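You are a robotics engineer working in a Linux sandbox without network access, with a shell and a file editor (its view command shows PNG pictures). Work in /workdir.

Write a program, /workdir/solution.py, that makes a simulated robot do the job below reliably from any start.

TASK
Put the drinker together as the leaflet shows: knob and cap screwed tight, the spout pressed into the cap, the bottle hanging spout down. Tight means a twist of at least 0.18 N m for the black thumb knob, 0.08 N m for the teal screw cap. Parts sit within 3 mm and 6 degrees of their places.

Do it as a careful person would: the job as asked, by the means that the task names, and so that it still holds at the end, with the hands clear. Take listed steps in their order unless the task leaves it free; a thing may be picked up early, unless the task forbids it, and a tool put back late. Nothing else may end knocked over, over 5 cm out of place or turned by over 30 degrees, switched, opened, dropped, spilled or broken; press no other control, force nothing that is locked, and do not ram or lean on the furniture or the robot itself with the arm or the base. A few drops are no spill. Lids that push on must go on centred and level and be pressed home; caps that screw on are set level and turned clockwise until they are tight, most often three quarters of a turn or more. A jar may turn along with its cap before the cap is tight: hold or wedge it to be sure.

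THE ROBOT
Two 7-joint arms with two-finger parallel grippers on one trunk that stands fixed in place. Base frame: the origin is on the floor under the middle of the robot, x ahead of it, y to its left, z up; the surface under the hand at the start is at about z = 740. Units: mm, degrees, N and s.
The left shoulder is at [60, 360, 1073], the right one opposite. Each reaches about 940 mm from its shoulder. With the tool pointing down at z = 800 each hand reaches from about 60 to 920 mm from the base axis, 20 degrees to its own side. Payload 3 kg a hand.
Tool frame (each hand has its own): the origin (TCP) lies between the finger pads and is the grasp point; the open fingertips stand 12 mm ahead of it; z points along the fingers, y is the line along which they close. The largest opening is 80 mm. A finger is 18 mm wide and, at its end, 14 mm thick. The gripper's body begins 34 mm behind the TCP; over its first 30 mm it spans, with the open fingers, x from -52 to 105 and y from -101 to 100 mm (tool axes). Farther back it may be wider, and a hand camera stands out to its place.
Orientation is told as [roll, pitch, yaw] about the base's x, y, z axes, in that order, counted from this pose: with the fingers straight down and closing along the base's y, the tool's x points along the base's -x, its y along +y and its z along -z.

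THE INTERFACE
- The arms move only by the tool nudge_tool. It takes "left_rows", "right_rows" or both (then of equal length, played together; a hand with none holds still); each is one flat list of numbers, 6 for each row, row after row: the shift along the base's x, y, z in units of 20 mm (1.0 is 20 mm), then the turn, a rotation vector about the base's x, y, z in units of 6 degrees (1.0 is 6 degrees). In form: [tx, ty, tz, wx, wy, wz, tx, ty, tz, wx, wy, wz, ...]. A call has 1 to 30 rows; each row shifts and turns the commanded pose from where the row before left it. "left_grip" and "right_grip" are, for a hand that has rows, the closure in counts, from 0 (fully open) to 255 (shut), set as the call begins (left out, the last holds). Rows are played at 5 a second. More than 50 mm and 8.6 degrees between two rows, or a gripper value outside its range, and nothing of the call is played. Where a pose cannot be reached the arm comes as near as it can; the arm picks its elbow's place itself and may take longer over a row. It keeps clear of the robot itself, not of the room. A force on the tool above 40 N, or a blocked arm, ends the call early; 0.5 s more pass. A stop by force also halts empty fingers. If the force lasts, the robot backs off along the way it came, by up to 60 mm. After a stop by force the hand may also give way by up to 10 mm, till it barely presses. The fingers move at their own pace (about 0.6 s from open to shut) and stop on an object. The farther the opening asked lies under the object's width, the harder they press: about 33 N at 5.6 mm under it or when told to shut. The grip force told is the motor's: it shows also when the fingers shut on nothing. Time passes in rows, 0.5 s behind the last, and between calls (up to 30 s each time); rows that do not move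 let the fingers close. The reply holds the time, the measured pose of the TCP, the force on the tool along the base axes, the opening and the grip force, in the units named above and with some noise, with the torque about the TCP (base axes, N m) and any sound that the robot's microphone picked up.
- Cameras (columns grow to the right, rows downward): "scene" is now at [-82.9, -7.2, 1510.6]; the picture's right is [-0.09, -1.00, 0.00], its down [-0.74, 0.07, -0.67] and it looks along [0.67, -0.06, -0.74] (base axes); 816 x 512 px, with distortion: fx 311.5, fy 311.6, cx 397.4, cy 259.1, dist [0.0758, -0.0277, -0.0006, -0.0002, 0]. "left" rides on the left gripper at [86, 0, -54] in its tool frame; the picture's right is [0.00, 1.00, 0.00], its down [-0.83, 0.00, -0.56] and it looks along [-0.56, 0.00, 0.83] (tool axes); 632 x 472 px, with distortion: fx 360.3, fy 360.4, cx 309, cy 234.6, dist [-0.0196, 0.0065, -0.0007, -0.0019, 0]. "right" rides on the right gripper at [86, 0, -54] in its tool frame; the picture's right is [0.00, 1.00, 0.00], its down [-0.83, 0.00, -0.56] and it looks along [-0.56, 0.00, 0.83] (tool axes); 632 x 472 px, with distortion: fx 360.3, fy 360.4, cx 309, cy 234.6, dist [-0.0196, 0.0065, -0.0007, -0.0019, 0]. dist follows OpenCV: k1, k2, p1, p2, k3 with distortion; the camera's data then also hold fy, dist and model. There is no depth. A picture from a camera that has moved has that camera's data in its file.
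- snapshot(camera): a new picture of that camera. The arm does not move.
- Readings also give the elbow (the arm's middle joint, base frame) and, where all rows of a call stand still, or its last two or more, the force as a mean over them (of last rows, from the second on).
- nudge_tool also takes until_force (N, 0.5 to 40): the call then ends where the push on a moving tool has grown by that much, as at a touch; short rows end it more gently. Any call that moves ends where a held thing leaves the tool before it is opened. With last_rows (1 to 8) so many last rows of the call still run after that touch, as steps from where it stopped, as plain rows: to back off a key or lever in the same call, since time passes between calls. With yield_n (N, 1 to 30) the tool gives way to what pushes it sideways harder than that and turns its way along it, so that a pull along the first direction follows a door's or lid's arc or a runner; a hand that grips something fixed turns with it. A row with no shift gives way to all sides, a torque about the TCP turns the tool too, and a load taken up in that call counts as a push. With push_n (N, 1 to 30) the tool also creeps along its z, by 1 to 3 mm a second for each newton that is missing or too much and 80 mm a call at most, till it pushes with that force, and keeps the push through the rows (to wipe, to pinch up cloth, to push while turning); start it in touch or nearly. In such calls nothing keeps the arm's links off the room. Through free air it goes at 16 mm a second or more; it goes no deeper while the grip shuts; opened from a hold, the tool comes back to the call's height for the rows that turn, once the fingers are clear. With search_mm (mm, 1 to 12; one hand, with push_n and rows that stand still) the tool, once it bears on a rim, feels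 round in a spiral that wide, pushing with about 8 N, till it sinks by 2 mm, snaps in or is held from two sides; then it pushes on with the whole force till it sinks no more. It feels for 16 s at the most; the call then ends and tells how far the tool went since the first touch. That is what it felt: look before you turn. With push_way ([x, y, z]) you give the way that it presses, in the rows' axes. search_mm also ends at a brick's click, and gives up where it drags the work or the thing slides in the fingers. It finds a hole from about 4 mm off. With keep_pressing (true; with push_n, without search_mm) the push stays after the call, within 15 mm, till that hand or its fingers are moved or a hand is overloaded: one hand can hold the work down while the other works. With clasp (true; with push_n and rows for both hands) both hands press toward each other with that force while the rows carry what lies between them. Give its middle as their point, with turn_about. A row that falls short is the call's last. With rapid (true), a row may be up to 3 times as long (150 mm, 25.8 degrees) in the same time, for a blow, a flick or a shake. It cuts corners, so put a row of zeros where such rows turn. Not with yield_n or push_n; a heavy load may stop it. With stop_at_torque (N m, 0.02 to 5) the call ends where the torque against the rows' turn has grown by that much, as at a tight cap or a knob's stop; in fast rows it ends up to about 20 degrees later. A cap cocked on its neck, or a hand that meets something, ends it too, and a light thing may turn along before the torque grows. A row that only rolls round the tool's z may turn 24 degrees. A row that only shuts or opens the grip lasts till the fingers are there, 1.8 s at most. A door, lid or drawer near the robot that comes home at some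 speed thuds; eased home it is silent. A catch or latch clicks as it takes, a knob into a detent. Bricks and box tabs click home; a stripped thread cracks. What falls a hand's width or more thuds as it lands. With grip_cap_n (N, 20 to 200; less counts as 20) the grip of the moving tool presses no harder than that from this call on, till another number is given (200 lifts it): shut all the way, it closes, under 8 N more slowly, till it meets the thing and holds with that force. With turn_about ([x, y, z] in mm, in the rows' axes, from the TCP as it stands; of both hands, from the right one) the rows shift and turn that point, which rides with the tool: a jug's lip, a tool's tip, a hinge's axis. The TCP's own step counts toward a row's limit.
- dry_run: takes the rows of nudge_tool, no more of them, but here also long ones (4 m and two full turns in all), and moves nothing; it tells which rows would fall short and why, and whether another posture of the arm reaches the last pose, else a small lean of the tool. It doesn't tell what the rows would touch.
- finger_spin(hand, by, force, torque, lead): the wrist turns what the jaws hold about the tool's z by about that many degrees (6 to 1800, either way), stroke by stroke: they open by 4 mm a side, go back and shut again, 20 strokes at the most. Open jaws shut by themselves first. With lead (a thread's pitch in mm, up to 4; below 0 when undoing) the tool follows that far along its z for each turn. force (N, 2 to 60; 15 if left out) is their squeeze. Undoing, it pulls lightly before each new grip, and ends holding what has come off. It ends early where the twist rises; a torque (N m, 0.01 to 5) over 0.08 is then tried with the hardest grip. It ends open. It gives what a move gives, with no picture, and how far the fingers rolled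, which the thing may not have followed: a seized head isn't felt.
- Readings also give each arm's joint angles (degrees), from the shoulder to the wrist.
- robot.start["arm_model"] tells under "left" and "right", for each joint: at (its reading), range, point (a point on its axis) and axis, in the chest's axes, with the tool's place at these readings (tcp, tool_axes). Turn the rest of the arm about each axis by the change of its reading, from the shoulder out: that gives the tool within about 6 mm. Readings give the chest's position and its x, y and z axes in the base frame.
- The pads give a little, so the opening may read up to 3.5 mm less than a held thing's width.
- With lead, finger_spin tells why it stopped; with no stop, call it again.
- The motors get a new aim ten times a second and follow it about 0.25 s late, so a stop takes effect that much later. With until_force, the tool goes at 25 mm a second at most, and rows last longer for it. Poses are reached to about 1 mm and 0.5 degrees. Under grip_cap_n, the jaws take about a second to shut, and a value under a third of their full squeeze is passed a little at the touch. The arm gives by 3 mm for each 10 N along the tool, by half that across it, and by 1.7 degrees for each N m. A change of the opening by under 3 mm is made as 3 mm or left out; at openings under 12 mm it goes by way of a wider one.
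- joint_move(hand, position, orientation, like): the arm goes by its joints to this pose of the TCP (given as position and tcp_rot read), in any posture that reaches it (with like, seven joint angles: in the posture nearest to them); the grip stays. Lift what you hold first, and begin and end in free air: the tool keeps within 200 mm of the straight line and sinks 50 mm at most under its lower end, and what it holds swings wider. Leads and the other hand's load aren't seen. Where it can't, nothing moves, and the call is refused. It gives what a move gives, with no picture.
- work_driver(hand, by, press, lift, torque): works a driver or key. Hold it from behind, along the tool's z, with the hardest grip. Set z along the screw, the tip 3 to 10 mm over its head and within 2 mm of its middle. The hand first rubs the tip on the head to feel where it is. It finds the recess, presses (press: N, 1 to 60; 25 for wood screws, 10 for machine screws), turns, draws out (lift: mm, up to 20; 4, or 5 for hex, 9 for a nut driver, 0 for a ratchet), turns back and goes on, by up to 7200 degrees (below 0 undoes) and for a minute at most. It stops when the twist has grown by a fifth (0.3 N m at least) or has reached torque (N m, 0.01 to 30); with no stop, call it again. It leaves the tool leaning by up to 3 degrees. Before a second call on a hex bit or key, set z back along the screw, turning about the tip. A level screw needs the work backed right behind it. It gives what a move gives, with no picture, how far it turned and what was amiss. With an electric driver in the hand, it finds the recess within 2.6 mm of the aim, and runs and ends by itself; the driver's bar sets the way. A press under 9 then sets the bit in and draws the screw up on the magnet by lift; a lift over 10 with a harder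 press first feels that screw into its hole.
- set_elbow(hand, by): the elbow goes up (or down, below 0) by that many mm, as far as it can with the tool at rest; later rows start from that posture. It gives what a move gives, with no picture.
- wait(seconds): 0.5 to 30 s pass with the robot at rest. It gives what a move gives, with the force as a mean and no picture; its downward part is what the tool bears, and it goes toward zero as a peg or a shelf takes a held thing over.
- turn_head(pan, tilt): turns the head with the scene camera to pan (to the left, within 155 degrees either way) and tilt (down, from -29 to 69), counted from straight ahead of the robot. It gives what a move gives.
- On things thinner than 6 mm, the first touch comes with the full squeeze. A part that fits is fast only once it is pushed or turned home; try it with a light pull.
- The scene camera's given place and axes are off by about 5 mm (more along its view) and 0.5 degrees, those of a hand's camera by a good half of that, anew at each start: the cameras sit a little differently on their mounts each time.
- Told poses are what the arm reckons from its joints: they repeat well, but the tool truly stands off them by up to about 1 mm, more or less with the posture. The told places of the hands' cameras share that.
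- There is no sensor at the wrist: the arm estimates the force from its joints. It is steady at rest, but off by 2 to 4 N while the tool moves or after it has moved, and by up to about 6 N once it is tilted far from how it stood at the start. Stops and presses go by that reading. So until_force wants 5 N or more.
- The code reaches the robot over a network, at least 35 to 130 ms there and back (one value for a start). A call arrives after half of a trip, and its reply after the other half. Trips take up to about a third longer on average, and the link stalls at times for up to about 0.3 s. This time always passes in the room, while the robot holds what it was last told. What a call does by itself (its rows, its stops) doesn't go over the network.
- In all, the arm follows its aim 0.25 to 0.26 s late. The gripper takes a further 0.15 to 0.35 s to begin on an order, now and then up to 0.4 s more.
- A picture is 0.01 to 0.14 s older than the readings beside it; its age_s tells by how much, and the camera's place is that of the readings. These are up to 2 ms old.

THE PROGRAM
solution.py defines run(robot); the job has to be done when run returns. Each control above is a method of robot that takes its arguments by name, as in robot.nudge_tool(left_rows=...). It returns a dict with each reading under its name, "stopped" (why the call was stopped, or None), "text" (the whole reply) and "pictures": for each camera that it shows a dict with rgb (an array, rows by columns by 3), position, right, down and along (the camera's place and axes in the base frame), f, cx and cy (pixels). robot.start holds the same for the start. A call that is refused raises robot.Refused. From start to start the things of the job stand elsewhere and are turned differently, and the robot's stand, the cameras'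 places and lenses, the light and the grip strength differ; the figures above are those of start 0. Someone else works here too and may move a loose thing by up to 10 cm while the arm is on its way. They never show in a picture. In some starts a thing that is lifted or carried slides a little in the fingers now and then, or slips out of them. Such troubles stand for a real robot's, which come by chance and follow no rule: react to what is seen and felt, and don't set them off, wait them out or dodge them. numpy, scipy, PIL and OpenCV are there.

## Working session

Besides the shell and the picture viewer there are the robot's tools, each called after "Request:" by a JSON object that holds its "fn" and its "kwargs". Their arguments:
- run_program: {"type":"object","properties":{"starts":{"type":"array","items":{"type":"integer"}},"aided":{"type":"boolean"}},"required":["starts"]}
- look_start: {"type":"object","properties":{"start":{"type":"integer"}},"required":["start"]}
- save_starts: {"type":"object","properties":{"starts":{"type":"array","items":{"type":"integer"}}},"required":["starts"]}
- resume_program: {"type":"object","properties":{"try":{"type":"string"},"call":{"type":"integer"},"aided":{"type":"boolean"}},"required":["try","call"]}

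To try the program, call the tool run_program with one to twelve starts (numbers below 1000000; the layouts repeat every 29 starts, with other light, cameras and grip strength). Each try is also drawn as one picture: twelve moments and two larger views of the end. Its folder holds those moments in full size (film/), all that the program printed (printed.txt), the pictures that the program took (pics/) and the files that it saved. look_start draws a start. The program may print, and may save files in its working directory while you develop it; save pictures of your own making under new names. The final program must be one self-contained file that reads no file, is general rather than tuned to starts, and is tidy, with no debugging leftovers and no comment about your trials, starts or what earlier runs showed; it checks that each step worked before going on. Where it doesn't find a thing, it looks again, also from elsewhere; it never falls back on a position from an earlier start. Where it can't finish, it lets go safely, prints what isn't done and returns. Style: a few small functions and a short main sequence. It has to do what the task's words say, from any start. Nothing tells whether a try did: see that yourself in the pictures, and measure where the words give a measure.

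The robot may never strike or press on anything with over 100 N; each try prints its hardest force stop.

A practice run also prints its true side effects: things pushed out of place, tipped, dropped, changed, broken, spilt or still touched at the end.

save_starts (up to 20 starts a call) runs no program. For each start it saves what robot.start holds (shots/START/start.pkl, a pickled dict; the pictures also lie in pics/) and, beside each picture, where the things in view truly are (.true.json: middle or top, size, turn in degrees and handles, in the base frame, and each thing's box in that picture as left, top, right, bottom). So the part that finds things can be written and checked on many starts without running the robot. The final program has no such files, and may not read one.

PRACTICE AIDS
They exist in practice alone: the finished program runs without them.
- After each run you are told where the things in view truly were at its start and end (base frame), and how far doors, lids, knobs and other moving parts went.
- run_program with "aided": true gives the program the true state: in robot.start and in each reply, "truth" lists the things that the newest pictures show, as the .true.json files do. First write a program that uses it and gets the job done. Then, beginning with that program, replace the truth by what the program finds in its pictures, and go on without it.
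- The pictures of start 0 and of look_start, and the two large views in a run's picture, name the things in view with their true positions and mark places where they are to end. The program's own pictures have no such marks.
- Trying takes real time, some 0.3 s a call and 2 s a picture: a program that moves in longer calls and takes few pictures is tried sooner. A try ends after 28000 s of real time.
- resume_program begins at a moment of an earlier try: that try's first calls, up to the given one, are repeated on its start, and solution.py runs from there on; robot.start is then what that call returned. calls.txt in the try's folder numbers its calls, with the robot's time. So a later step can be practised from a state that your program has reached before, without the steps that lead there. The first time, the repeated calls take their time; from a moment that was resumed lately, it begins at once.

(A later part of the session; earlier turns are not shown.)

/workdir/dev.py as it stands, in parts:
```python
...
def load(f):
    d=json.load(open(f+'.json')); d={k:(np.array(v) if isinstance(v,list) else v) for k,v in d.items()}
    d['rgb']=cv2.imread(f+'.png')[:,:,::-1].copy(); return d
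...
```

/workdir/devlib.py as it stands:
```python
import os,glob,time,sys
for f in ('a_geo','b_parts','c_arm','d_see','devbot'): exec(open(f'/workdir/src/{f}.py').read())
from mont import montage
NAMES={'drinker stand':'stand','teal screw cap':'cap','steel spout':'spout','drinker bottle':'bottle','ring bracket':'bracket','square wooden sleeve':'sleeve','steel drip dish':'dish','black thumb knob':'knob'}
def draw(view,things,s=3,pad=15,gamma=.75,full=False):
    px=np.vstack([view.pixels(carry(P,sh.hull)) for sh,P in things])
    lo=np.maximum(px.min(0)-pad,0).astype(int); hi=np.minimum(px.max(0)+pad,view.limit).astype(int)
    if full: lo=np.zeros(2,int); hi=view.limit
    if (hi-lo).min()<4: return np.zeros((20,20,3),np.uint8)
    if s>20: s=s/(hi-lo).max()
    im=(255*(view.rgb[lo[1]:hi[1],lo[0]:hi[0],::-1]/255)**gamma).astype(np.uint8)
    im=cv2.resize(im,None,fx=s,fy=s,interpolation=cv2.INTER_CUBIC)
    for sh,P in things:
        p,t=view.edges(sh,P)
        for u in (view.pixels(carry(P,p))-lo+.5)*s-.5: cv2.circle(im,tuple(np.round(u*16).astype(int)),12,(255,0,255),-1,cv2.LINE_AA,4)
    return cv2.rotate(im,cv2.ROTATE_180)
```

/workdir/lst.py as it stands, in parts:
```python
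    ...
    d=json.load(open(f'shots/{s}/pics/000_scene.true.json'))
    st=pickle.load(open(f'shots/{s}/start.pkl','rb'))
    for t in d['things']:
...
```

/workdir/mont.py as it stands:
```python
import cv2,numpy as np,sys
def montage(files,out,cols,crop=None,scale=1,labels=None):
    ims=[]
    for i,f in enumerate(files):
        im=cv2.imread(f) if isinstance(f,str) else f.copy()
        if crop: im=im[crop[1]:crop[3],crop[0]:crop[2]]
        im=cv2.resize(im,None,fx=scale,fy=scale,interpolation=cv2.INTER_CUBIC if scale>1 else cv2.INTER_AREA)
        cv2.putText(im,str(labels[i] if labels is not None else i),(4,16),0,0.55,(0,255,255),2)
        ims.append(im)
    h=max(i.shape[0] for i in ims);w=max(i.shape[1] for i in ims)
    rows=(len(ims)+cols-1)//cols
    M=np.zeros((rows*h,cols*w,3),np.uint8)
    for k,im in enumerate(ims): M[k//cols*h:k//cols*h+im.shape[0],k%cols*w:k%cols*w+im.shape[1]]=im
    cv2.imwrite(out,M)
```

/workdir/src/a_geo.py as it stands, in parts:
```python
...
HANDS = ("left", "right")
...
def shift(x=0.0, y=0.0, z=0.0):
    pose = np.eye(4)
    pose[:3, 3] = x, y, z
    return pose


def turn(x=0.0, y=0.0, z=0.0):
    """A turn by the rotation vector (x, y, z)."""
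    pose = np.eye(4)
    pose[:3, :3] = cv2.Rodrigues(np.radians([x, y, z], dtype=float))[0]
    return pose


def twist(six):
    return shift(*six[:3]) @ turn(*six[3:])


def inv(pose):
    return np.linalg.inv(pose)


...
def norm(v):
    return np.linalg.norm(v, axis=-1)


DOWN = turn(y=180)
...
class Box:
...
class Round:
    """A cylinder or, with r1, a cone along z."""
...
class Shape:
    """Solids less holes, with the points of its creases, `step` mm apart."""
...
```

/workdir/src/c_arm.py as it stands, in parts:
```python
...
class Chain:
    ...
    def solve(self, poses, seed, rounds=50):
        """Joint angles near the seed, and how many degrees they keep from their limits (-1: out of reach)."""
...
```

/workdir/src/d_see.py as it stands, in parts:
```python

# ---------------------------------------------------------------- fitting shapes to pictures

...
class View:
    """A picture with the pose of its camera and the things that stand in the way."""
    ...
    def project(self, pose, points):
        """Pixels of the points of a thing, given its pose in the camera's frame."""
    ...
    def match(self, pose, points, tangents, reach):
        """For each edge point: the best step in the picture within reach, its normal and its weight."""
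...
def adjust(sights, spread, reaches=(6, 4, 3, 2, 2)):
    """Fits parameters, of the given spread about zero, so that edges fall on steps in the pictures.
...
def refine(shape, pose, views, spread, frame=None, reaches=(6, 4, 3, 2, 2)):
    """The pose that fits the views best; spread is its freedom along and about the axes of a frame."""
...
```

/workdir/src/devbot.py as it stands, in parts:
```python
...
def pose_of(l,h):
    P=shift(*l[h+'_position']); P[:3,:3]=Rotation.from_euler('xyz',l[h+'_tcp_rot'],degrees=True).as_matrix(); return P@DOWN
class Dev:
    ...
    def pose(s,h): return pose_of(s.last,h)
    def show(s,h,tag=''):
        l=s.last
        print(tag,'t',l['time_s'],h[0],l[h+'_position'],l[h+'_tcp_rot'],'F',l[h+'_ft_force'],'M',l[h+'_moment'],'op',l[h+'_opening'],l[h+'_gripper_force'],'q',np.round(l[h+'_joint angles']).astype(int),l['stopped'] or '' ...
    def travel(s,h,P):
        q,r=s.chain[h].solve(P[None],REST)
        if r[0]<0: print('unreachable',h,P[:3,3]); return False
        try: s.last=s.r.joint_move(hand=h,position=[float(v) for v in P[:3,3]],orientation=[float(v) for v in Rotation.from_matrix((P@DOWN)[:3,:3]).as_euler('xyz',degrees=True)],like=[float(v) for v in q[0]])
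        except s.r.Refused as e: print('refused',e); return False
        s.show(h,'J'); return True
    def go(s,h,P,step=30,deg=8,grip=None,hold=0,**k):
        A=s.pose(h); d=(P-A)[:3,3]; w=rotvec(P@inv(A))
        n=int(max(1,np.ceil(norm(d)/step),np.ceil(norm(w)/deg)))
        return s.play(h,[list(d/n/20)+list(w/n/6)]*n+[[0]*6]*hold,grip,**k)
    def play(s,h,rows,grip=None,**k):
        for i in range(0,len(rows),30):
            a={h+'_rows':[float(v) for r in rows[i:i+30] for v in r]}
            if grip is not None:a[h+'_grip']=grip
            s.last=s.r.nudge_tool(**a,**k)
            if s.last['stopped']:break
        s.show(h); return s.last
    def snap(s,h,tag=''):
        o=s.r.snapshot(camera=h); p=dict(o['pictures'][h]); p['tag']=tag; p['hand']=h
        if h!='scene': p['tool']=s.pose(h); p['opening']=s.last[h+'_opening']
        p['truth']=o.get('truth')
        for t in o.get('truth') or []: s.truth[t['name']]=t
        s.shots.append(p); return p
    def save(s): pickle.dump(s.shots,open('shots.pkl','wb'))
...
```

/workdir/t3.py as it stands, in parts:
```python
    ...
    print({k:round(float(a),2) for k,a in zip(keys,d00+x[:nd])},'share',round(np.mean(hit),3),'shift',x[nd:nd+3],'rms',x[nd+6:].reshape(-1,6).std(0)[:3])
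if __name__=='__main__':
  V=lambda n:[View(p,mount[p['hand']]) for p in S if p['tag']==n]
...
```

View /workdir/v/a.png

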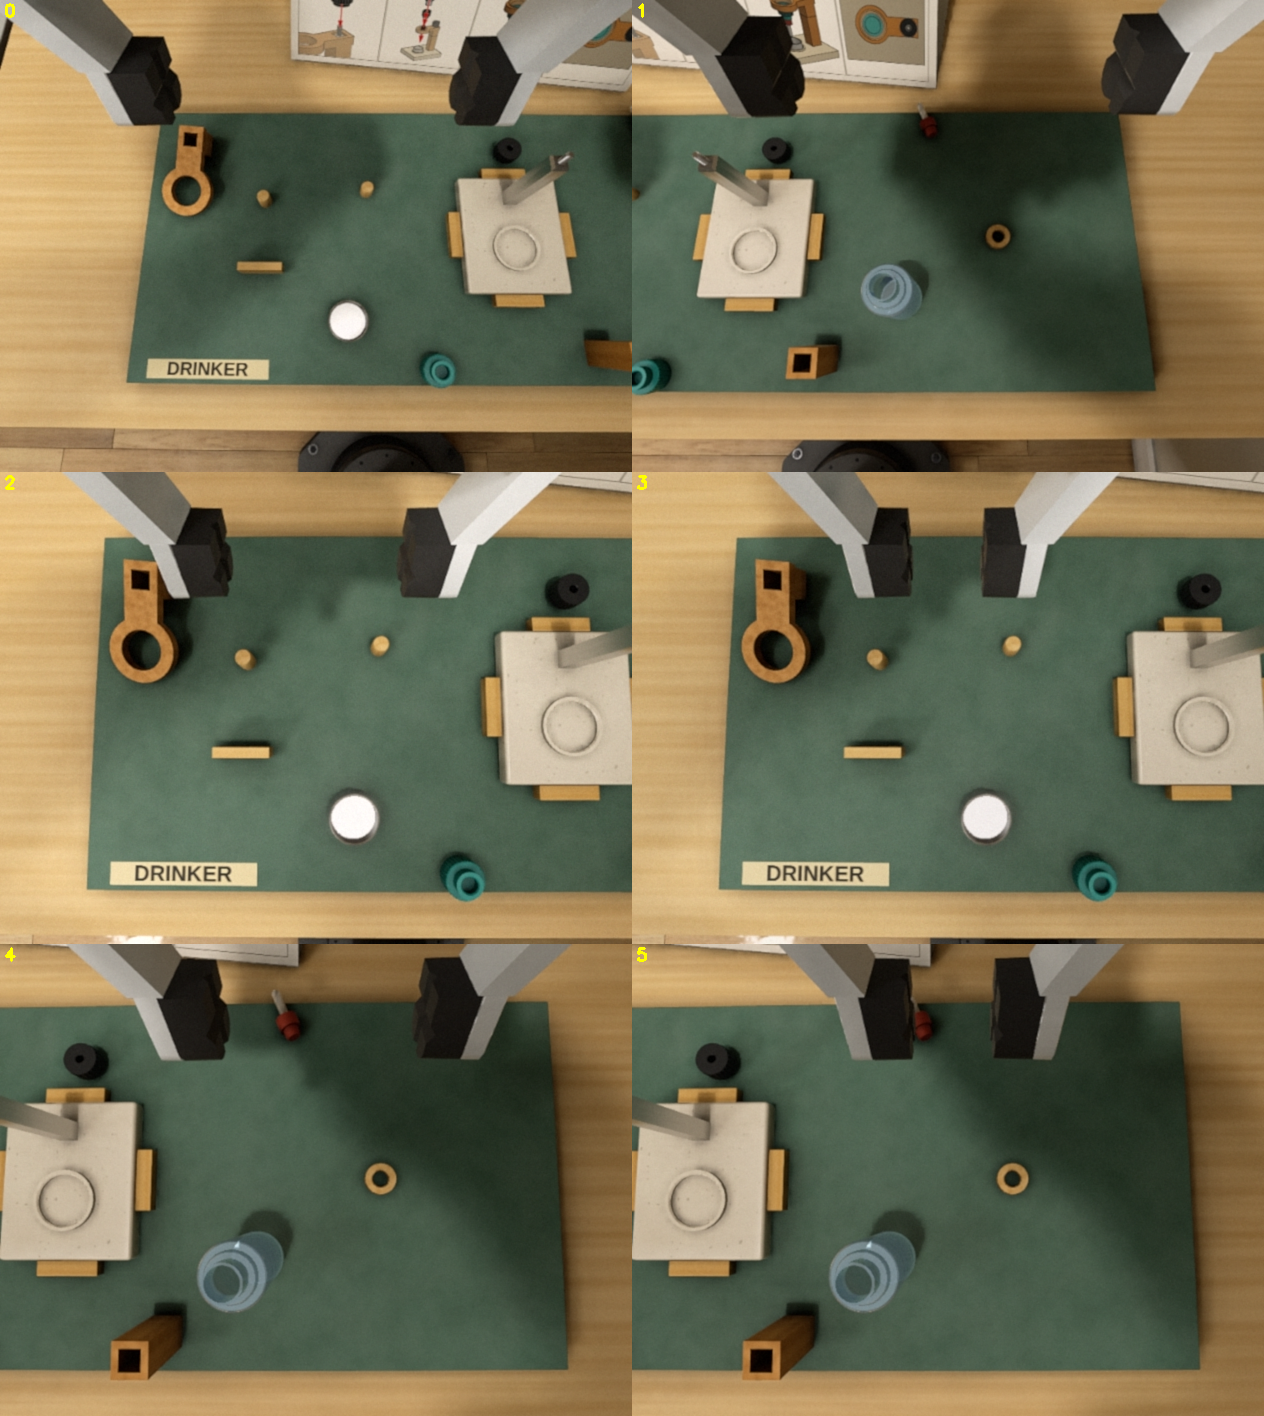

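```bash
cd /workdir; cat > t6.py <<'E'
from devlib import *
ims=[]
for r in ('009_start30','009_start41'):
  S=pickle.load(open(f'runs/{r}/shots.pkl','rb'))
  for p in S:
    if p['tag']=='fingers' and p['hand']=='left':
        im=cv2.rotate(p['rgb'][:,:,::-1].copy(),cv2.ROTATE_180)[10:150,120:520]
        ims.append((255*(im/255.)**.55).astype(np.uint8))
montage(ims[:3],'v/a.png',1,scale=3.2)
E
python3 t6.py
```

```text
(no output)
```

View /workdir/v/a.png

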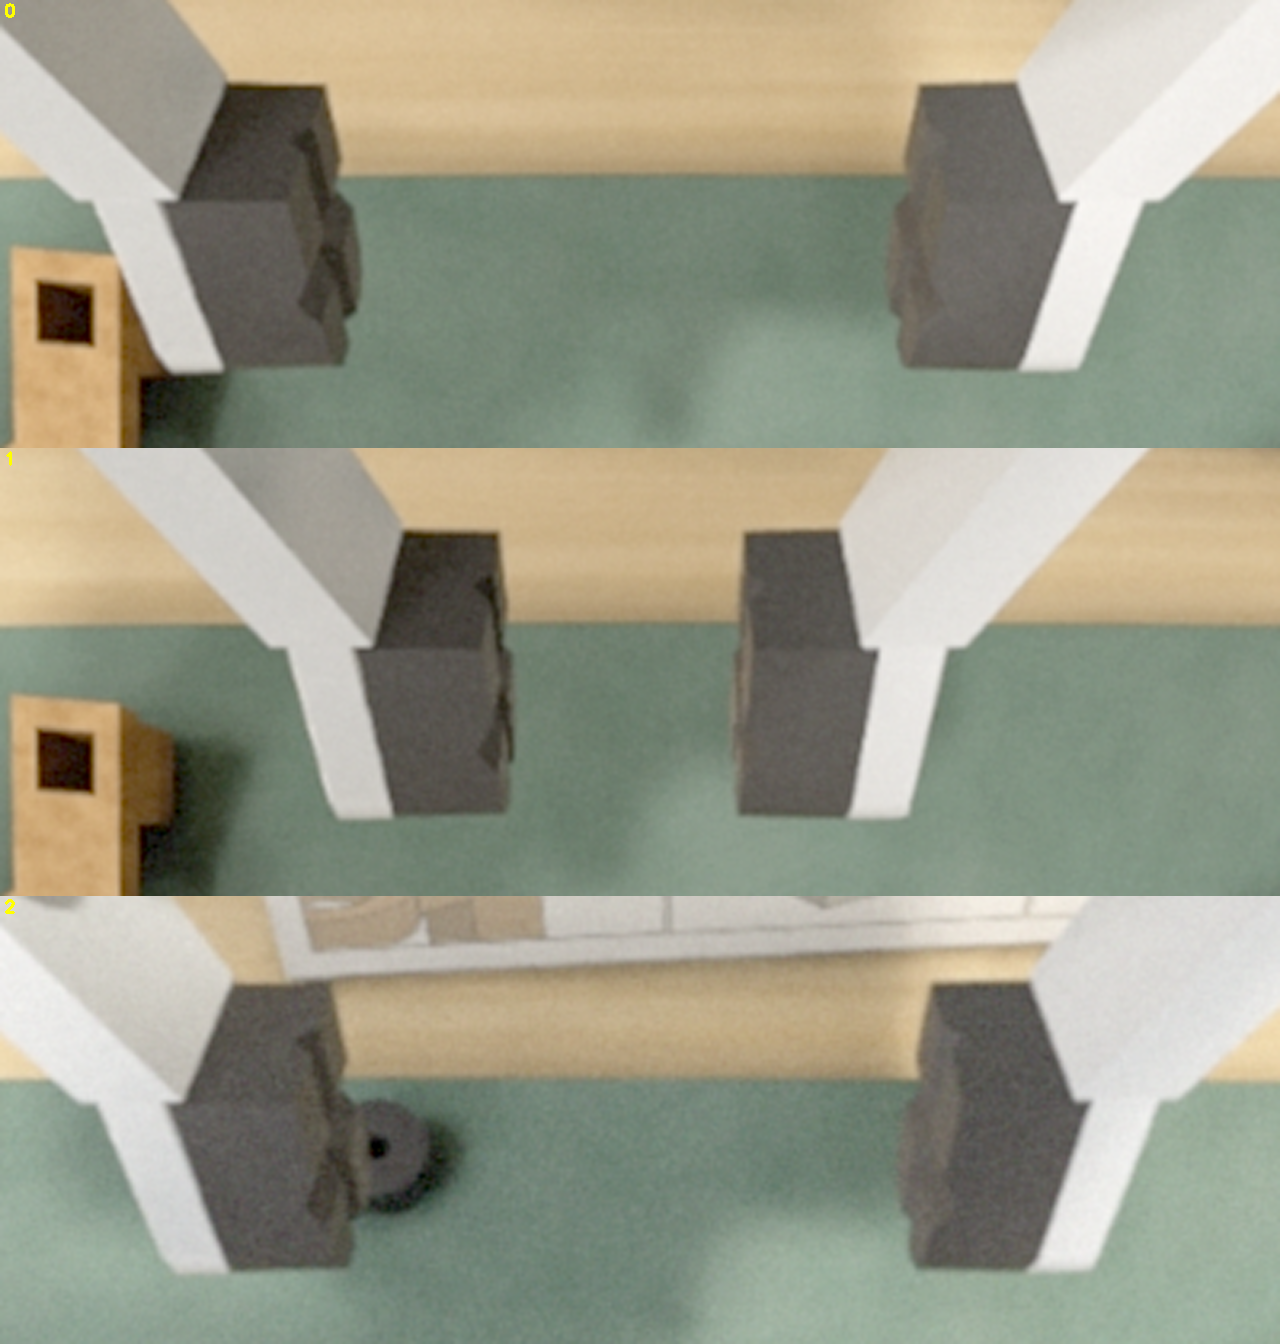

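```bash
cd /workdir; cat > t6.py <<'E'
from devlib import *
from scipy.optimize import least_squares
S=[p for p in pickle.load(open(f'runs/009_start30/shots.pkl','rb')) if p['tag']=='fingers' and p['hand']=='left']
L0=[(325,87),(228,85),(178,198),(163,202),(223,366),(343,364),(93,200),(168,372)]
R0=[(919,87),(1017,83),(1060,200),(1075,203),(1020,369),(907,367),(1143,201),(1080,369)]
L1=[(497,84),(403,83),(374,197),(357,201),(392,365),(505,364),(288,199),(335,370)]
R1=[(745,85),(839,81),(863,199),(878,203),(850,368),(740,365),(946,200),(909,368)]
def px(a): a=(np.array(a)+.5)/3.2-.5+[120,10]; return np.array([631,471])-a
V=[View(p) for p in S]
print(inv(S[0]['tool'])@V[0].told)
def res(x):
    P=x[:24].reshape(8,3); out=[x[24:27]/20,x[27:]/.3]
    for v,p,Ls in zip(V,S,((L0,R0),(L1,R1))):
        C=inv(twist(x[24:]))@inv(v.told)@p['tool']
        for s,o in zip((1,-1),Ls):
            out.append((v.project(C,(P+[0,p['opening']/2,0])*[1,s,1])-px(o)).ravel())
    return np.concatenate(out)
r=least_squares(res,np.zeros(30)); print(r.x[:24].reshape(8,3),r.x[24:],np.abs(r.fun).max())
E
python3 t6.py
```

```text
[[  0.    -0.83  -0.56  87.32]
 [  1.    -0.     0.    -1.51]
 [ -0.    -0.56   0.83 -53.15]
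 [  0.     0.     0.     1.  ]]
[[-10.65   0.34  -4.14]
 [ -8.94   7.85  -5.25]
 [  7.7    8.02  -5.18]
 [  7.72   9.23  -4.9 ]
 [  7.09   9.47  10.53]
 [  3.74   0.43  13.  ]
 [  8.14  14.11  -5.36]
 [  6.74  14.61  11.07]] [-0.89  0.    0.    0.    0.   -0.16] 0.8415823140553584
```

```bash
cd /workdir; cat > t4.py <<'E'
from devlib import *
SEG=np.array([[[-9,1.5,-5.2],[-9,7,-5.2]],[[7.7,9.25,-3.5],[7.2,9.45,9.5]],[[7.1,2,10.6],[7.1,8.5,10.6]],[[-7.5,7.9,-5.2],[6,8,-5.2]],[[8,14.15,-4],[6.9,14.5,9.5]]])
def pad(seg,w):
    ends=np.vstack([(seg+[0,w/2,0])*[1,s,1] for s in (1,-1)])
    t=ends[:,1]-ends[:,0]
    return np.linspace(ends[:,0],ends[:,1],8,axis=1).reshape(-1,3),np.repeat(t/norm(t)[:,None],8,0)
def calib(G,seg,start=None):
    best=None
    for g in ([np.r_[a,b,0,0,0,0] for a in (-4,0,4) for b in (-4,0,4)] if start is None else [start]):
        x,sh=adjust([(v,pad(seg,w),lambda x,C=inv(v.told)@tool:inv(twist(x+g))@C) for v,tool,w in G],[4,4,4,.15,.15,.15],(10,6,4,3,2,2) if start is None else (3,2,2))
        if best is None or sh>best[1]: best=x+g,sh
    return best
if __name__=='__main__':
    D=[]
    def light(p):
        v=View(p); v.rgb=None; v.light=v.light[300:].copy(); v.centre=v.centre-[0,300]; return v
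    for s in range(29):
        st=pickle.load(open(f'shots/{s}/start.pkl','rb'))
        for h in HANDS: D.append(((s,h),[(light(st['pictures'][h]),pose_of(st,h),st[h+'_opening'])]))
    for f in glob.glob('runs/00[89]*/shots.pkl'):
        S=pickle.load(open(f,'rb'))
        for h in HANDS:
            G=[(light(p),p['tool'],p['opening']) for p in S if p['hand']==h and p['tag'] in('fingers','survey')]
            if len(G)>1:D.append(((f,h),G))
    print(len(D))
    seg=SEG.copy();X=[None]*len(D);N=seg.size
    for it in range(6):
        A=np.eye(N)*4.;b=-4*(seg-SEG).ravel();SH=[]
        for i,(k,G) in enumerate(D):
            x,sh=calib(G,seg,X[i] if it not in(2,) else None);x[3:]*=0.5;X[i]=x;SH.append(sh)
            H=np.zeros((N+6,N+6));g=np.zeros(N+6)
            for v,tool,w in G:
                C=lambda x:inv(twist(x))@inv(v.told)@tool
                p,t=pad(seg,w);_,n,cl,off=v.match(C(x),p,t,3);u=v.project(C(x),p)
                J=np.array([((v.project(C(x),pad(seg+1e-3*e.reshape(seg.shape),w)[0])-u)*n).sum(1)/1e-3 for e in np.eye(N)]+[((v.project(C(x+1e-3*e),p)-u)*n).sum(1)/1e-3 for e in np.eye(6)])
                wt=cl/(1+off**2); H+=(J*wt)@J.T; g+=(J*wt)@off
            sp=np.array([2,2,2,.3,.3,.3]); H[N:,N:]+=np.diag(sp**-2.)*10; g[N:]-=x/sp**2*10
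            K=H[:N,N:]@np.linalg.inv(H[N:,N:]); A+=H[:N,:N]-K@H[N:,:N]; b+=g[:N]-K@g[N:]
        seg=seg+np.linalg.solve(A,b).reshape(seg.shape);print(np.mean(X,0),np.std(X,0),np.mean(SH),np.sort(SH)[:5])
    print(np.round(seg,2).tolist())
    for (k,G),x,sh in list(zip(D,X,SH))[::6]:
        v,tool,w=G[0];print(k,(inv(tool)@v.told)[:3,3],(inv(tool)@v.told@twist(x))[:3,3],x[3:],round(sh,2))
E
time python3 t4.py
```

```text
86
[0.13 0.7  0.33 0.01 0.01 0.01] [2.38 2.17 1.97 0.01 0.04 0.07] 0.6896943107034492 [0.23 0.3  0.31 0.34 0.35]
[0.13 0.14 0.03 0.01 0.01 0.01] [2.35 2.18 2.06 0.01 0.05 0.08] 0.7454444014175977 [0.25 0.29 0.3  0.3  0.32]
[0.05 0.06 0.22 0.   0.01 0.  ] [2.34 2.07 1.95 0.01 0.05 0.07] 0.7345484764862565 [0.24 0.3  0.32 0.34 0.38]
[0.05 0.07 0.03 0.   0.01 0.01] [2.33 2.08 2.   0.01 0.06 0.08] 0.7436460397907034 [0.25 0.31 0.32 0.35 0.4 ]
[0.06 0.07 0.01 0.   0.01 0.01] [2.33 2.09 2.04 0.01 0.06 0.08] 0.7496043897654999 [0.26 0.31 0.32 0.36 0.4 ]
[ 0.06  0.07  0.03 -0.    0.01  0.  ] [2.32 2.1  2.06 0.01 0.06 0.08] 0.7624072331443061 [0.26 0.31 0.32 0.36 0.39]
[[[-8.71, 1.51, -5.07], [-8.78, 7.0, -5.19]], [[8.35, 9.42, -3.49], [8.17, 9.43, 9.51]], [[7.32, 1.99, 11.0], [7.32, 8.49, 11.16]], [[-7.5, 8.02, -5.24], [6.0, 8.02, -5.26]], [[8.1, 14.38, -4.0], [7.95, 14.33, 9.51]]]
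(0, 'left') [ 87.8  -0.3 -53.8] [ 90.35  -2.9  -51.49] [ 0.01 -0.1  -0.15] 0.49
(3, 'left') [ 85.    -1.35 -53.6 ] [ 89.11  -0.47 -55.69] [0.01 0.05 0.03] 0.85
(6, 'left') [ 87.1  -1.3 -53.7] [ 85.72   3.23 -51.89] [0.02 0.09 0.09] 0.89
(9, 'left') [ 85.9  -2.2 -54. ] [ 83.06  -1.79 -52.39] [0.03 0.   0.01] 0.92
(12, 'left') [ 85.49   1.1  -53.85] [ 88.65  -0.27 -52.11] [0.   0.02 0.05] 0.43
(15, 'left') [ 88.   -1.1 -53.6] [ 83.55   1.54 -54.27] [ 0.02 -0.03 -0.03] 0.92
(18, 'left') [ 85.5  -1.9 -53.7] [ 87.89  -0.11 -53.21] [ 0.01 -0.05 -0.15] 0.92
(21, 'left') [ 84.8   1.3 -53.7] [ 87.41  -0.33 -51.78] [-0.    0.01  0.02] 0.45
(24, 'left') [ 85.1  -1.3 -53.4] [ 87.94  -0.33 -55.52] [-0.02  0.03 -0.01] 0.93
(27, 'left') [ 87.3  -0.5 -53.7] [ 85.13   0.41 -55.95] [-0.01 -0.05 -0.13] 0.92
('runs/009_start32/shots.pkl', 'left') [ 83.66  -0.1  -54.49] [ 83.28  -0.41 -55.17] [-0.    0.05 -0.07] 0.85
('runs/008_start6/shots.pkl', 'left') [ 86.97  -0.81 -53.47] [ 85.84   3.92 -51.89] [ 0.01 -0.05  0.12] 0.88
('runs/008_start13/shots.pkl', 'left') [ 86.06   1.5  -53.83] [ 85.48  -3.18 -52.77] [ 0.01 -0.03  0.05] 0.81
('runs/009_start46/shots.pkl', 'left') [ 85.72   1.7  -54.17] [ 86.57   0.73 -53.37] [-0.02  0.22 -0.12] 0.8
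('runs/009_start30/shots.pkl', 'left') [ 87.09  -1.39 -53.13] [ 87.76  -2.22 -53.11] [ 0.01 -0.04 -0.07] 0.9
real	0m30.083s
user	0m28.763s
sys	0m0.829s
```

```bash
cd /workdir; cat > src/b_parts.py <<'E'


# ---------------------------------------------------------------- the kit (origins in the middle of the foot)

STAND = Shape([Box(2, 13, 62, 52), Round(13, 17.5, 23.5, x=-15.5), Box(13, 98.6, 7, 7, x=39.5),
               Round(98.6, 114, 3, x=39.5)], [Round(14, 17.5, 20.9, x=-15.5)], step=2.5)
SHAPES = {
    "dish": Shape([Round(0, 14, 19.6)], [Round(2, 14, 18.3)]),
    "sleeve": Shape([Box(0, 56, 12, 12)], [Box(0, 56, 7.45, 7.45)]),
    "bracket": Shape([Box(0, 22, 12, 12), Box(22, 32, 24, 13, x=-10), Round(22, 32, 26, x=-55)],
                     [Box(0, 32, 7.45, 7.45), Round(22, 32, 16.5, x=-55)], step=2),
    "knob": Shape([Round(0, 4, 10), Round(4, 17, 13.2)], [Round(0, 17, 3.4)], step=1),
    "cap": Shape([Round(0, 15, 15), Round(15, 24, 10)], [Round(0, 13, 11.5), Round(13, 24, 6.4)], step=1),
    "spout": Shape([Round(0, 7.5, 5.9), Round(7.5, 18, 8.5), Round(18, 39, 3.2), Round(39, 42, 3.2, 1.5)], step=0.8),
    "bottle": Shape([Round(0, 75, 21), Round(75, 80, 21, 15.7), Round(80, 100, 10.7)], [Round(80, 100, 9.5)], step=2),
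}
E
cat > t7.py <<'E'
from t4 import *
seg=np.array([[[-8.71, 1.51, -5.07], [-8.78, 7.0, -5.19]], [[8.35, 9.42, -3.49], [8.17, 9.43, 9.51]], [[7.32, 1.99, 11.0], [7.32, 8.49, 11.16]], [[-7.5, 8.02, -5.24], [6.0, 8.02, -5.26]], [[8.1, 14.38, -4.0], [7.95, 14.33, 9.51]]])
ims=[];E={}
for f in sorted(glob.glob('runs/009*/shots.pkl')):
    S=pickle.load(open(f,'rb'))
    for h in HANDS:
        x,sh=calib([(View(p),p['tool'],p['opening']) for p in S if p['hand']==h and p['tag'] in('fingers','survey')],seg)
        for p in S:
            if p['hand']==h and p['tag'] in NAMES:
                n=NAMES[p['tag']]; t=[t for t in p['truth'] if t['name']==p['tag']]
                if not t or t[0]['tilt']: continue
                c=t[0]['centre']; shp=STAND if n=='stand' else SHAPES[n]
                P=shift(c[0],c[1],t[0]['foot_top_z'][0])@turn(z=t[0]['yaw']+(90 if n=='stand' else 0))
                if n=='bracket':continue
                o=[]
                for m in (np.eye(4),twist(x)):
                    v=View(p,m); Q,s=refine(shp,P,[v],[3,3,.01,.01,.01,2]); Q,s=refine(shp,Q,[v],[3,3,.01,.01,.01,2],reaches=(3,2,2)); o.append((Q-P)[:2,3])
                E.setdefault(n,[]).append(np.r_[o[0],o[1],s])
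for n,e in E.items(): e=np.array(e); print(n,len(e),e.mean(0),e.std(0))
E
python3 t7.py
```

```text
stand 16 [-0.32 -0.33 -0.56  0.1   0.54] [1.14 1.31 0.9  0.86 0.06]
cap 8 [ 0.54  0.59 -0.47  0.29  0.63] [0.57 0.98 0.53 0.57 0.04]
dish 8 [ 0.12  0.22 -0.2   0.26  0.58] [1.15 0.82 0.82 0.56 0.05]
bottle 8 [ 0.72 -0.14  0.04  0.16  0.5 ] [0.95 1.37 1.02 0.77 0.09]
sleeve 8 [ 0.16  0.14 -0.    0.36  0.7 ] [0.95 1.48 0.57 1.08 0.13]
knob 8 [-0.81  0.63 -1.24  0.26  0.67] [1.83 1.38 1.31 1.35 0.06]
```

```bash
cd /workdir; cat > exp_common.py <<'E'
SEG=np.array([[[-8.71, 1.51, -5.07], [-8.78, 7.0, -5.19]], [[8.35, 9.42, -3.49], [8.17, 9.43, 9.51]], [[7.32, 1.99, 11.0], [7.32, 8.49, 11.16]], [[-7.5, 8.02, -5.24], [6.0, 8.02, -5.26]], [[8.1, 14.38, -4.0], [7.95, 14.33, 9.51]]])
def say(b,h,tag=''):
    l=b.last; import re
    t=l['text']; keep=[x for x in t.split('\n') if not re.match(r'(left_|right_|chest|head|time_s)',x)]
    print('   >',tag,' | '.join(keep)[:500])
def cnt(w): return int(np.clip(round((80-w)/80*255),0,255))
E
cat src/a_geo.py src/b_parts.py src/c_arm.py src/d_see.py src/devbot.py exp_common.py > solution.py; cat >> solution.py <<'E'
def run(robot):
    b=Dev(robot); h='right'
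    T=lambda n:np.array(b.truth[n]['centre'],float)
    b.travel('left',shift(450,420,1100)@DOWN)
    c=T('teal screw cap'); t=T('drinker bottle'); k=T('black thumb knob'); s=T('drinker stand')
    b.travel(h,shift(c[0],c[1],950)@DOWN); b.play(h,[[0]*6],cnt(50))
    b.travel(h,shift(c[0],c[1],820)@DOWN); b.go(h,shift(c[0],c[1],772)@DOWN,10)
    b.play(h,[[0]*6],255); say(b,h,'grip')
    b.go(h,shift(c[0],c[1],930)@DOWN); b.snap(h)
    b.travel(h,shift(t[0],t[1],930)@turn(z=90)@DOWN); b.travel(h,shift(t[0],t[1],885)@turn(z=90)@DOWN); b.snap(h)
    b.play(h,[[0,0,-.1,0,0,0]]*20,until_force=6); say(b,h,'touch'); b.snap(h)
    for i in range(4):
        b.play(h,[[0,0,0,0,0,-2]]*15,push_n=8,stop_at_torque=.15); say(b,h,'turn'); b.snap(h)
        if b.last['stopped']:break
        b.play(h,[[0]*6],cnt(40)); b.play(h,[[0,0,0,0,0,3]]*10); b.play(h,[[0]*6],255)
    b.last=robot.finger_spin(hand=h,by=360,torque=.15,lead=3); b.show(h); say(b,h,'spin'); b.snap(h)
    b.play(h,[[0]*6],cnt(50)); b.go(h,shift(0,0,100)@b.pose(h)); b.snap(h)
    b.save()
E
```

```text
(no output)
```

Request:
{"fn": "run_program", "kwargs": {"starts": [0], "aided": true}}

```text
start 0: the program ran to its end; ended at 64 s after 25 calls; force stops 0; side effects: none; picture: runs/010_start0/film.png
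truly, at the start (base frame, mm): steel drip dish middle [686.0, 183.0, 764.0], turned -135.0 degrees; square wooden sleeve middle [541.0, 263.0, 785.0], turned 131.0 degrees; ring bracket middle [526.0, 190.0, 773.0], turned 78.0 degrees; drinker bottle middle [448.0, -219.0, 807.0], turned 101.0 degrees; black thumb knob middle [688.0, -54.0, 765.0], turned 35.0 degrees; teal screw cap middle [631.0, -295.0, 769.0], turned 88.0 degrees; steel spout middle [590.0, -360.0, 765.0], turned -142.0 degrees; drinker stand middle [573.0, -40.0, 814.0], turned -90.0 degrees; drinker kit board middle [573.0, -40.0, 759.0], turned -90.0 degrees; drinker leaflet middle [875.0, -82.0, 873.0], turned -96.0 degrees
truly, at the end (base frame, mm): steel drip dish middle [686.0, 183.0, 764.0], turned -135.0 degrees; square wooden sleeve middle [541.0, 263.0, 785.0], turned 131.0 degrees; ring bracket middle [526.0, 190.0, 773.0], turned 78.0 degrees; drinker bottle middle [449.0, -218.0, 807.0], turned -139.0 degrees; black thumb knob middle [688.0, -54.0, 765.0], turned 35.0 degrees; teal screw cap middle [449.0, -218.0, 858.0], turned -98.0 degrees; steel spout middle [591.0, -361.0, 765.0], turned -52.0 degrees; drinker stand middle [573.0, -40.0, 814.0], turned -90.0 degrees; drinker kit board middle [573.0, -40.0, 759.0], turned -90.0 degrees
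ut the tool's z of: [150.0, -250.0]
 t 11.3 r [630.8, -295.1, 930.3] [0.0, 0.0, 0.0] F [0.5, 0.3, 0.5] M [-0.03, 0.24, 0.09] op 29.2 32.9 q [  7  15   0 121   0  44   6] 
J t 14.1 r [447.4, -219.4, 929.7] [0.0, 0.2, 89.8] F [-0.1, -1.4, 2.4] M [0.18, 0.08, 0.02] op 29.2 33.0 q [ 20  -9   0 153   0  36 -70] 
J t 15.1 r [447.4, -218.9, 885.0] [-0.1, 0.2, 89.7] F [0.2, -0.2, 1.2] M [-0.07, 0.15, 0.08] op 29.2 32.9 q [ 20  -2   0 154   0  28 -69] 
 t 18.4 r [447.9, -219.0, 863.8] [0.0, 0.2, 89.7] F [1.5, -0.6, 2.4] M [0.08, 0.3, 0.04] op 29.2 32.9 q [ 19   2   0 154  -1  24 -69] stopped in row 13 (right hand): the force on the tool changed by as much as was asked; the commanded pose now lies on the row's line, as far along as the tool got
   > touch right joints allow a turn about the tool's z of: [190.0, -140.0] | stopped in row 13 (right hand): the force on the tool changed by as much as was asked; the commanded pose now lies on the row's line, as far along as the tool got
 t 23.7 r [448.3, -218.5, 862.0] [0.0, 0.0, -89.9] F [-0.5, -0.5, 6.4] M [-0.32, 0.24, -0.05] op 29.2 32.7 q [ 24   2  -4 154   0  24 110] 
   > turn right joints allow a turn about the tool's z of: [10.0, -320.0]
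 t 25.5 r [448.2, -218.2, 862.0] [0.0, 0.0, -89.8] F [0.4, 0.5, 0.6] M [-0.21, 0.19, -0.09] op 40.3 0.0 q [ 24   2  -4 154   0  24 110] 
 t 28.1 r [448.0, -218.6, 859.4] [0.1, 0.0, 90.4] F [0.7, 0.6, 0.8] M [-0.06, 0.28, 0.03] op 40.3 0.0 q [ 16   2   4 154   0  24 -70] 
 t 29.3 r [448.0, -218.7, 859.4] [0.1, 0.0, 90.2] F [0.6, 0.3, 0.7] M [-0.04, 0.27, 0.03] op 29.2 32.7 q [ 16   2   4 154   0  24 -70] 
 t 31.8 r [449.2, -218.3, 858.9] [0.0, -0.3, -5.8] F [-2.0, -1.3, 1.8] M [0.27, 0.01, 0.12] op 29.2 33.2 q [ 20   3   0 154   0  23  26] stopped in row 9 (right hand): the torque grew by the amount asked; the commanded pose is now the measured one
   > turn right joints allow a turn about the tool's z of: [90.0, -230.0] | stopped in row 9 (right hand): the torque grew by the amount asked; the commanded pose is now the measured one
 t 61.0 r [449.6, -218.5, 858.1] [0.0, 0.0, -6.0] F [-0.2, 0.6, 0.7] M [-0.1, 0.0, -0.09] op 45.7 0.0 q [ 16   3   4 154  -1  23  26] 
   > spin fingers rolled: 360.0 | strokes: 3
 t 62.3 r [449.6, -218.5, 858.1] [0.0, -0.1, -6.0] F [-0.2, 0.6, 0.8] M [-0.09, -0.01, -0.09] op 49.7 0.0 q [ 16   3   4 154  -1  23  26] 
 t 63.7 r [450.0, -218.2, 957.6] [0.0, -0.1, -6.0] F [0.2, -0.5, -1.6] M [-0.02, 0.14, 0.09] op 49.7 0.0 q [ 16 -13   4 151   1  41  25]
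```

```bash
cd /workdir; cat runs/010_start0/printed.txt | head -12; cat > shw.py <<'E'
import sys,pickle,cv2,numpy as np
from mont import montage
S=pickle.load(open(sys.argv[1]+'/shots.pkl','rb'))
for p in S: print(p['tag'],[(t['name'].split()[-1],t['centre'],t['yaw'],t['tilt']) for t in p['truth'] or [] if any(k in t['name'] for k in sys.argv[2].split(','))])
montage([cv2.rotate(p['rgb'][:,:,::-1].copy(),cv2.ROTATE_180)[:300,116:516] for p in S if p['hand']!='scene'],'v/a.png',3)
E
python3 shw.py runs/010_start0 cap,bottle
```

```text
J t 2.3 l [451.2, 419.0, 1100.2] [-0.1, 0.2, -0.2] F [1.3, 0.2, 0.6] M [-0.19, 0.1, 0.05] op 79.9 0.1 q [ -8 -28  -1 142   0  66  -8] 
J t 3.5 r [631.2, -295.3, 950.2] [0.0, 0.1, 0.0] F [-0.6, -1.0, 0.5] M [0.28, 0.06, 0.1] op 79.9 0.0 q [  5  13   2 120   0  47   7] 
 t 5.0 r [631.1, -295.4, 949.9] [0.0, 0.1, 0.0] F [-0.6, -1.0, 0.3] M [0.27, 0.06, 0.1] op 50.0 0.0 q [  5  13   2 120   0  46   7] 
J t 6.2 r [630.8, -295.0, 820.0] [0.0, 0.1, 0.0] F [1.1, -1.6, 1.8] M [0.12, 0.12, 0.05] op 50.0 0.1 q [  7  28   0 122   0  31   6] 
 t 7.8 r [630.9, -294.9, 771.8] [0.0, 0.1, 0.0] F [-0.8, -0.6, 1.0] M [0.01, 0.08, 0.1] op 50.0 0.1 q [  7  34   0 120   0  26   6] 
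 t 9.5 r [630.9, -295.1, 771.9] [0.0, 0.1, 0.0] F [-0.1, -0.8, 0.4] M [0.06, 0.16, 0.07] op 29.2 32.7 q [  7  34   0 120   0  26   6] 
   > grip right joints allow a turn about the tool's z of: [150.0, -250.0]
 t 11.3 r [630.8, -295.1, 930.3] [0.0, 0.0, 0.0] F [0.5, 0.3, 0.5] M [-0.03, 0.24, 0.09] op 29.2 32.9 q [  7  15   0 121   0  44   6] 
J t 14.1 r [447.4, -219.4, 929.7] [0.0, 0.2, 89.8] F [-0.1, -1.4, 2.4] M [0.18, 0.08, 0.02] op 29.2 33.0 q [ 20  -9   0 153   0  36 -70] 
J t 15.1 r [447.4, -218.9, 885.0] [-0.1, 0.2, 89.7] F [0.2, -0.2, 1.2] M [-0.07, 0.15, 0.08] op 29.2 32.9 q [ 20  -2   0 154   0  28 -69] 
 t 18.4 r [447.9, -219.0, 863.8] [0.0, 0.2, 89.7] F [1.5, -0.6, 2.4] M [0.08, 0.3, 0.04] op 29.2 32.9 q [ 19   2   0 154  -1  24 -69] stopped in row 13 (right hand): the force on the tool changed by as much as was asked; the commanded pose now lies on the row's line, as far along as the tool got
   > touch right joints allow a turn about the tool's z of: [190.0, -140.0] | stopped in row 13 (right hand): the force on the tool changed by as much as was asked; the commanded pose now lies on the row's line, as far along as the tool got
 [('bottle', [448.0, -219.0, 807.0], 101.0, 0), ('cap', [631.0, -295.0, 929.0], 88.0, 0)]
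 [('bottle', [448.0, -219.0, 807.0], 101.0, 0), ('cap', [448.0, -219.0, 883.0], 178.0, 0)]
 [('bottle', [448.0, -219.0, 807.0], 101.0, 0), ('cap', [448.0, -219.0, 862.0], 178.0, 0)]
 [('bottle', [449.0, -218.0, 807.0], 98.0, 0), ('cap', [449.0, -218.0, 860.0], -2.0, 0)]
 [('bottle', [450.0, -218.0, 807.0], 99.0, 0), ('cap', [450.0, -218.0, 859.0], -98.0, 0)]
 [('bottle', [449.0, -218.0, 807.0], -139.0, 0), ('cap', [449.0, -218.0, 858.0], -98.0, 0)]
 [('bottle', [449.0, -218.0, 807.0], -139.0, 0), ('cap', [449.0, -218.0, 858.0], -98.0, 0)]
```

View /workdir/v/a.png

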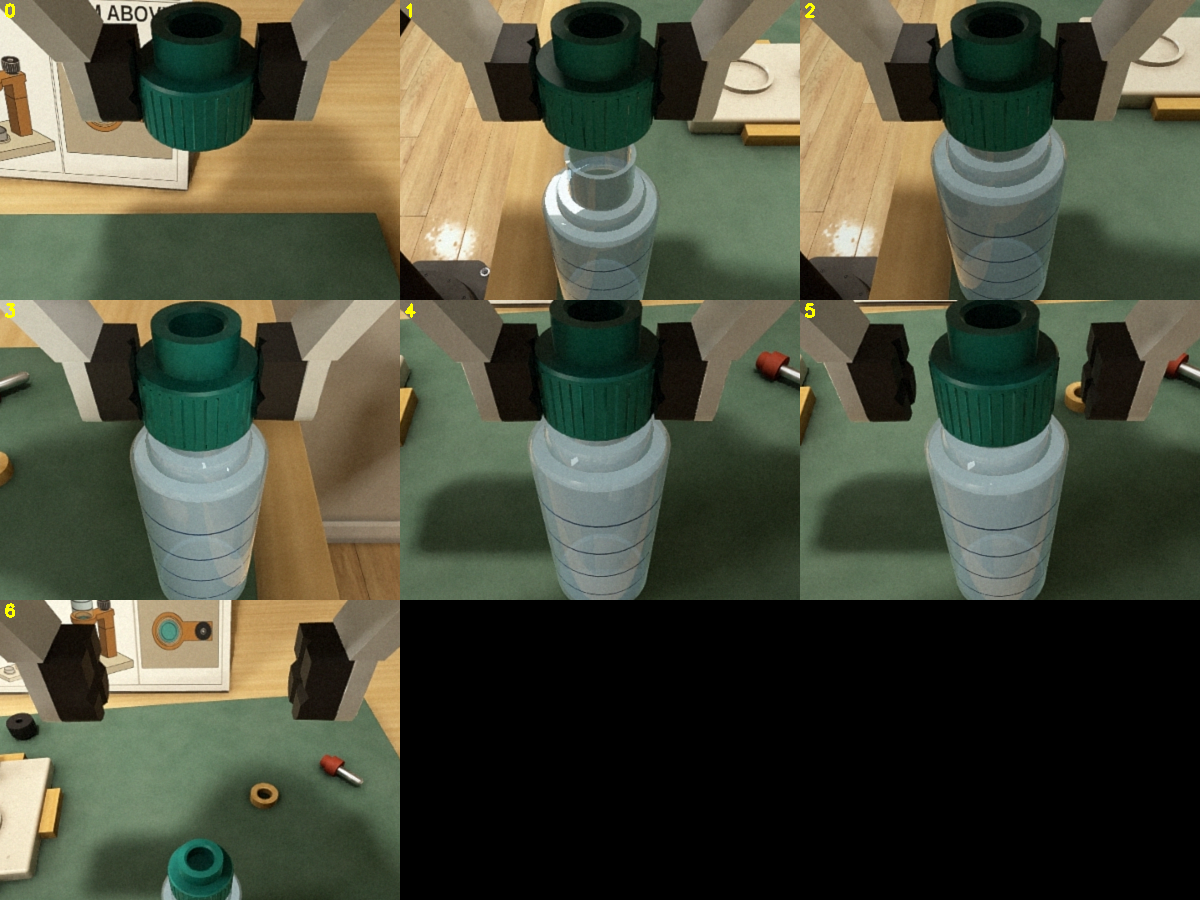

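```bash
cd /workdir; cat > t8.py <<'E'
from devlib import *
ims=[];lab=[]
for f in sorted(glob.glob('runs/00[89]*/shots.pkl')):
    S=pickle.load(open(f,'rb'))
    for p in S:
        if p['tag'] in NAMES and NAMES[p['tag']] in sys.argv[1].split(','):
            ims.append(cv2.rotate(p['rgb'][:,:,::-1].copy(),cv2.ROTATE_180)[120:340,210:430]); lab.append(f.split('start')[1].split('/')[0])
montage(ims,'v/a.png',7,scale=.95,labels=lab)
E
python3 t8.py bracket,dish,knob
```

```text
(no output)
```

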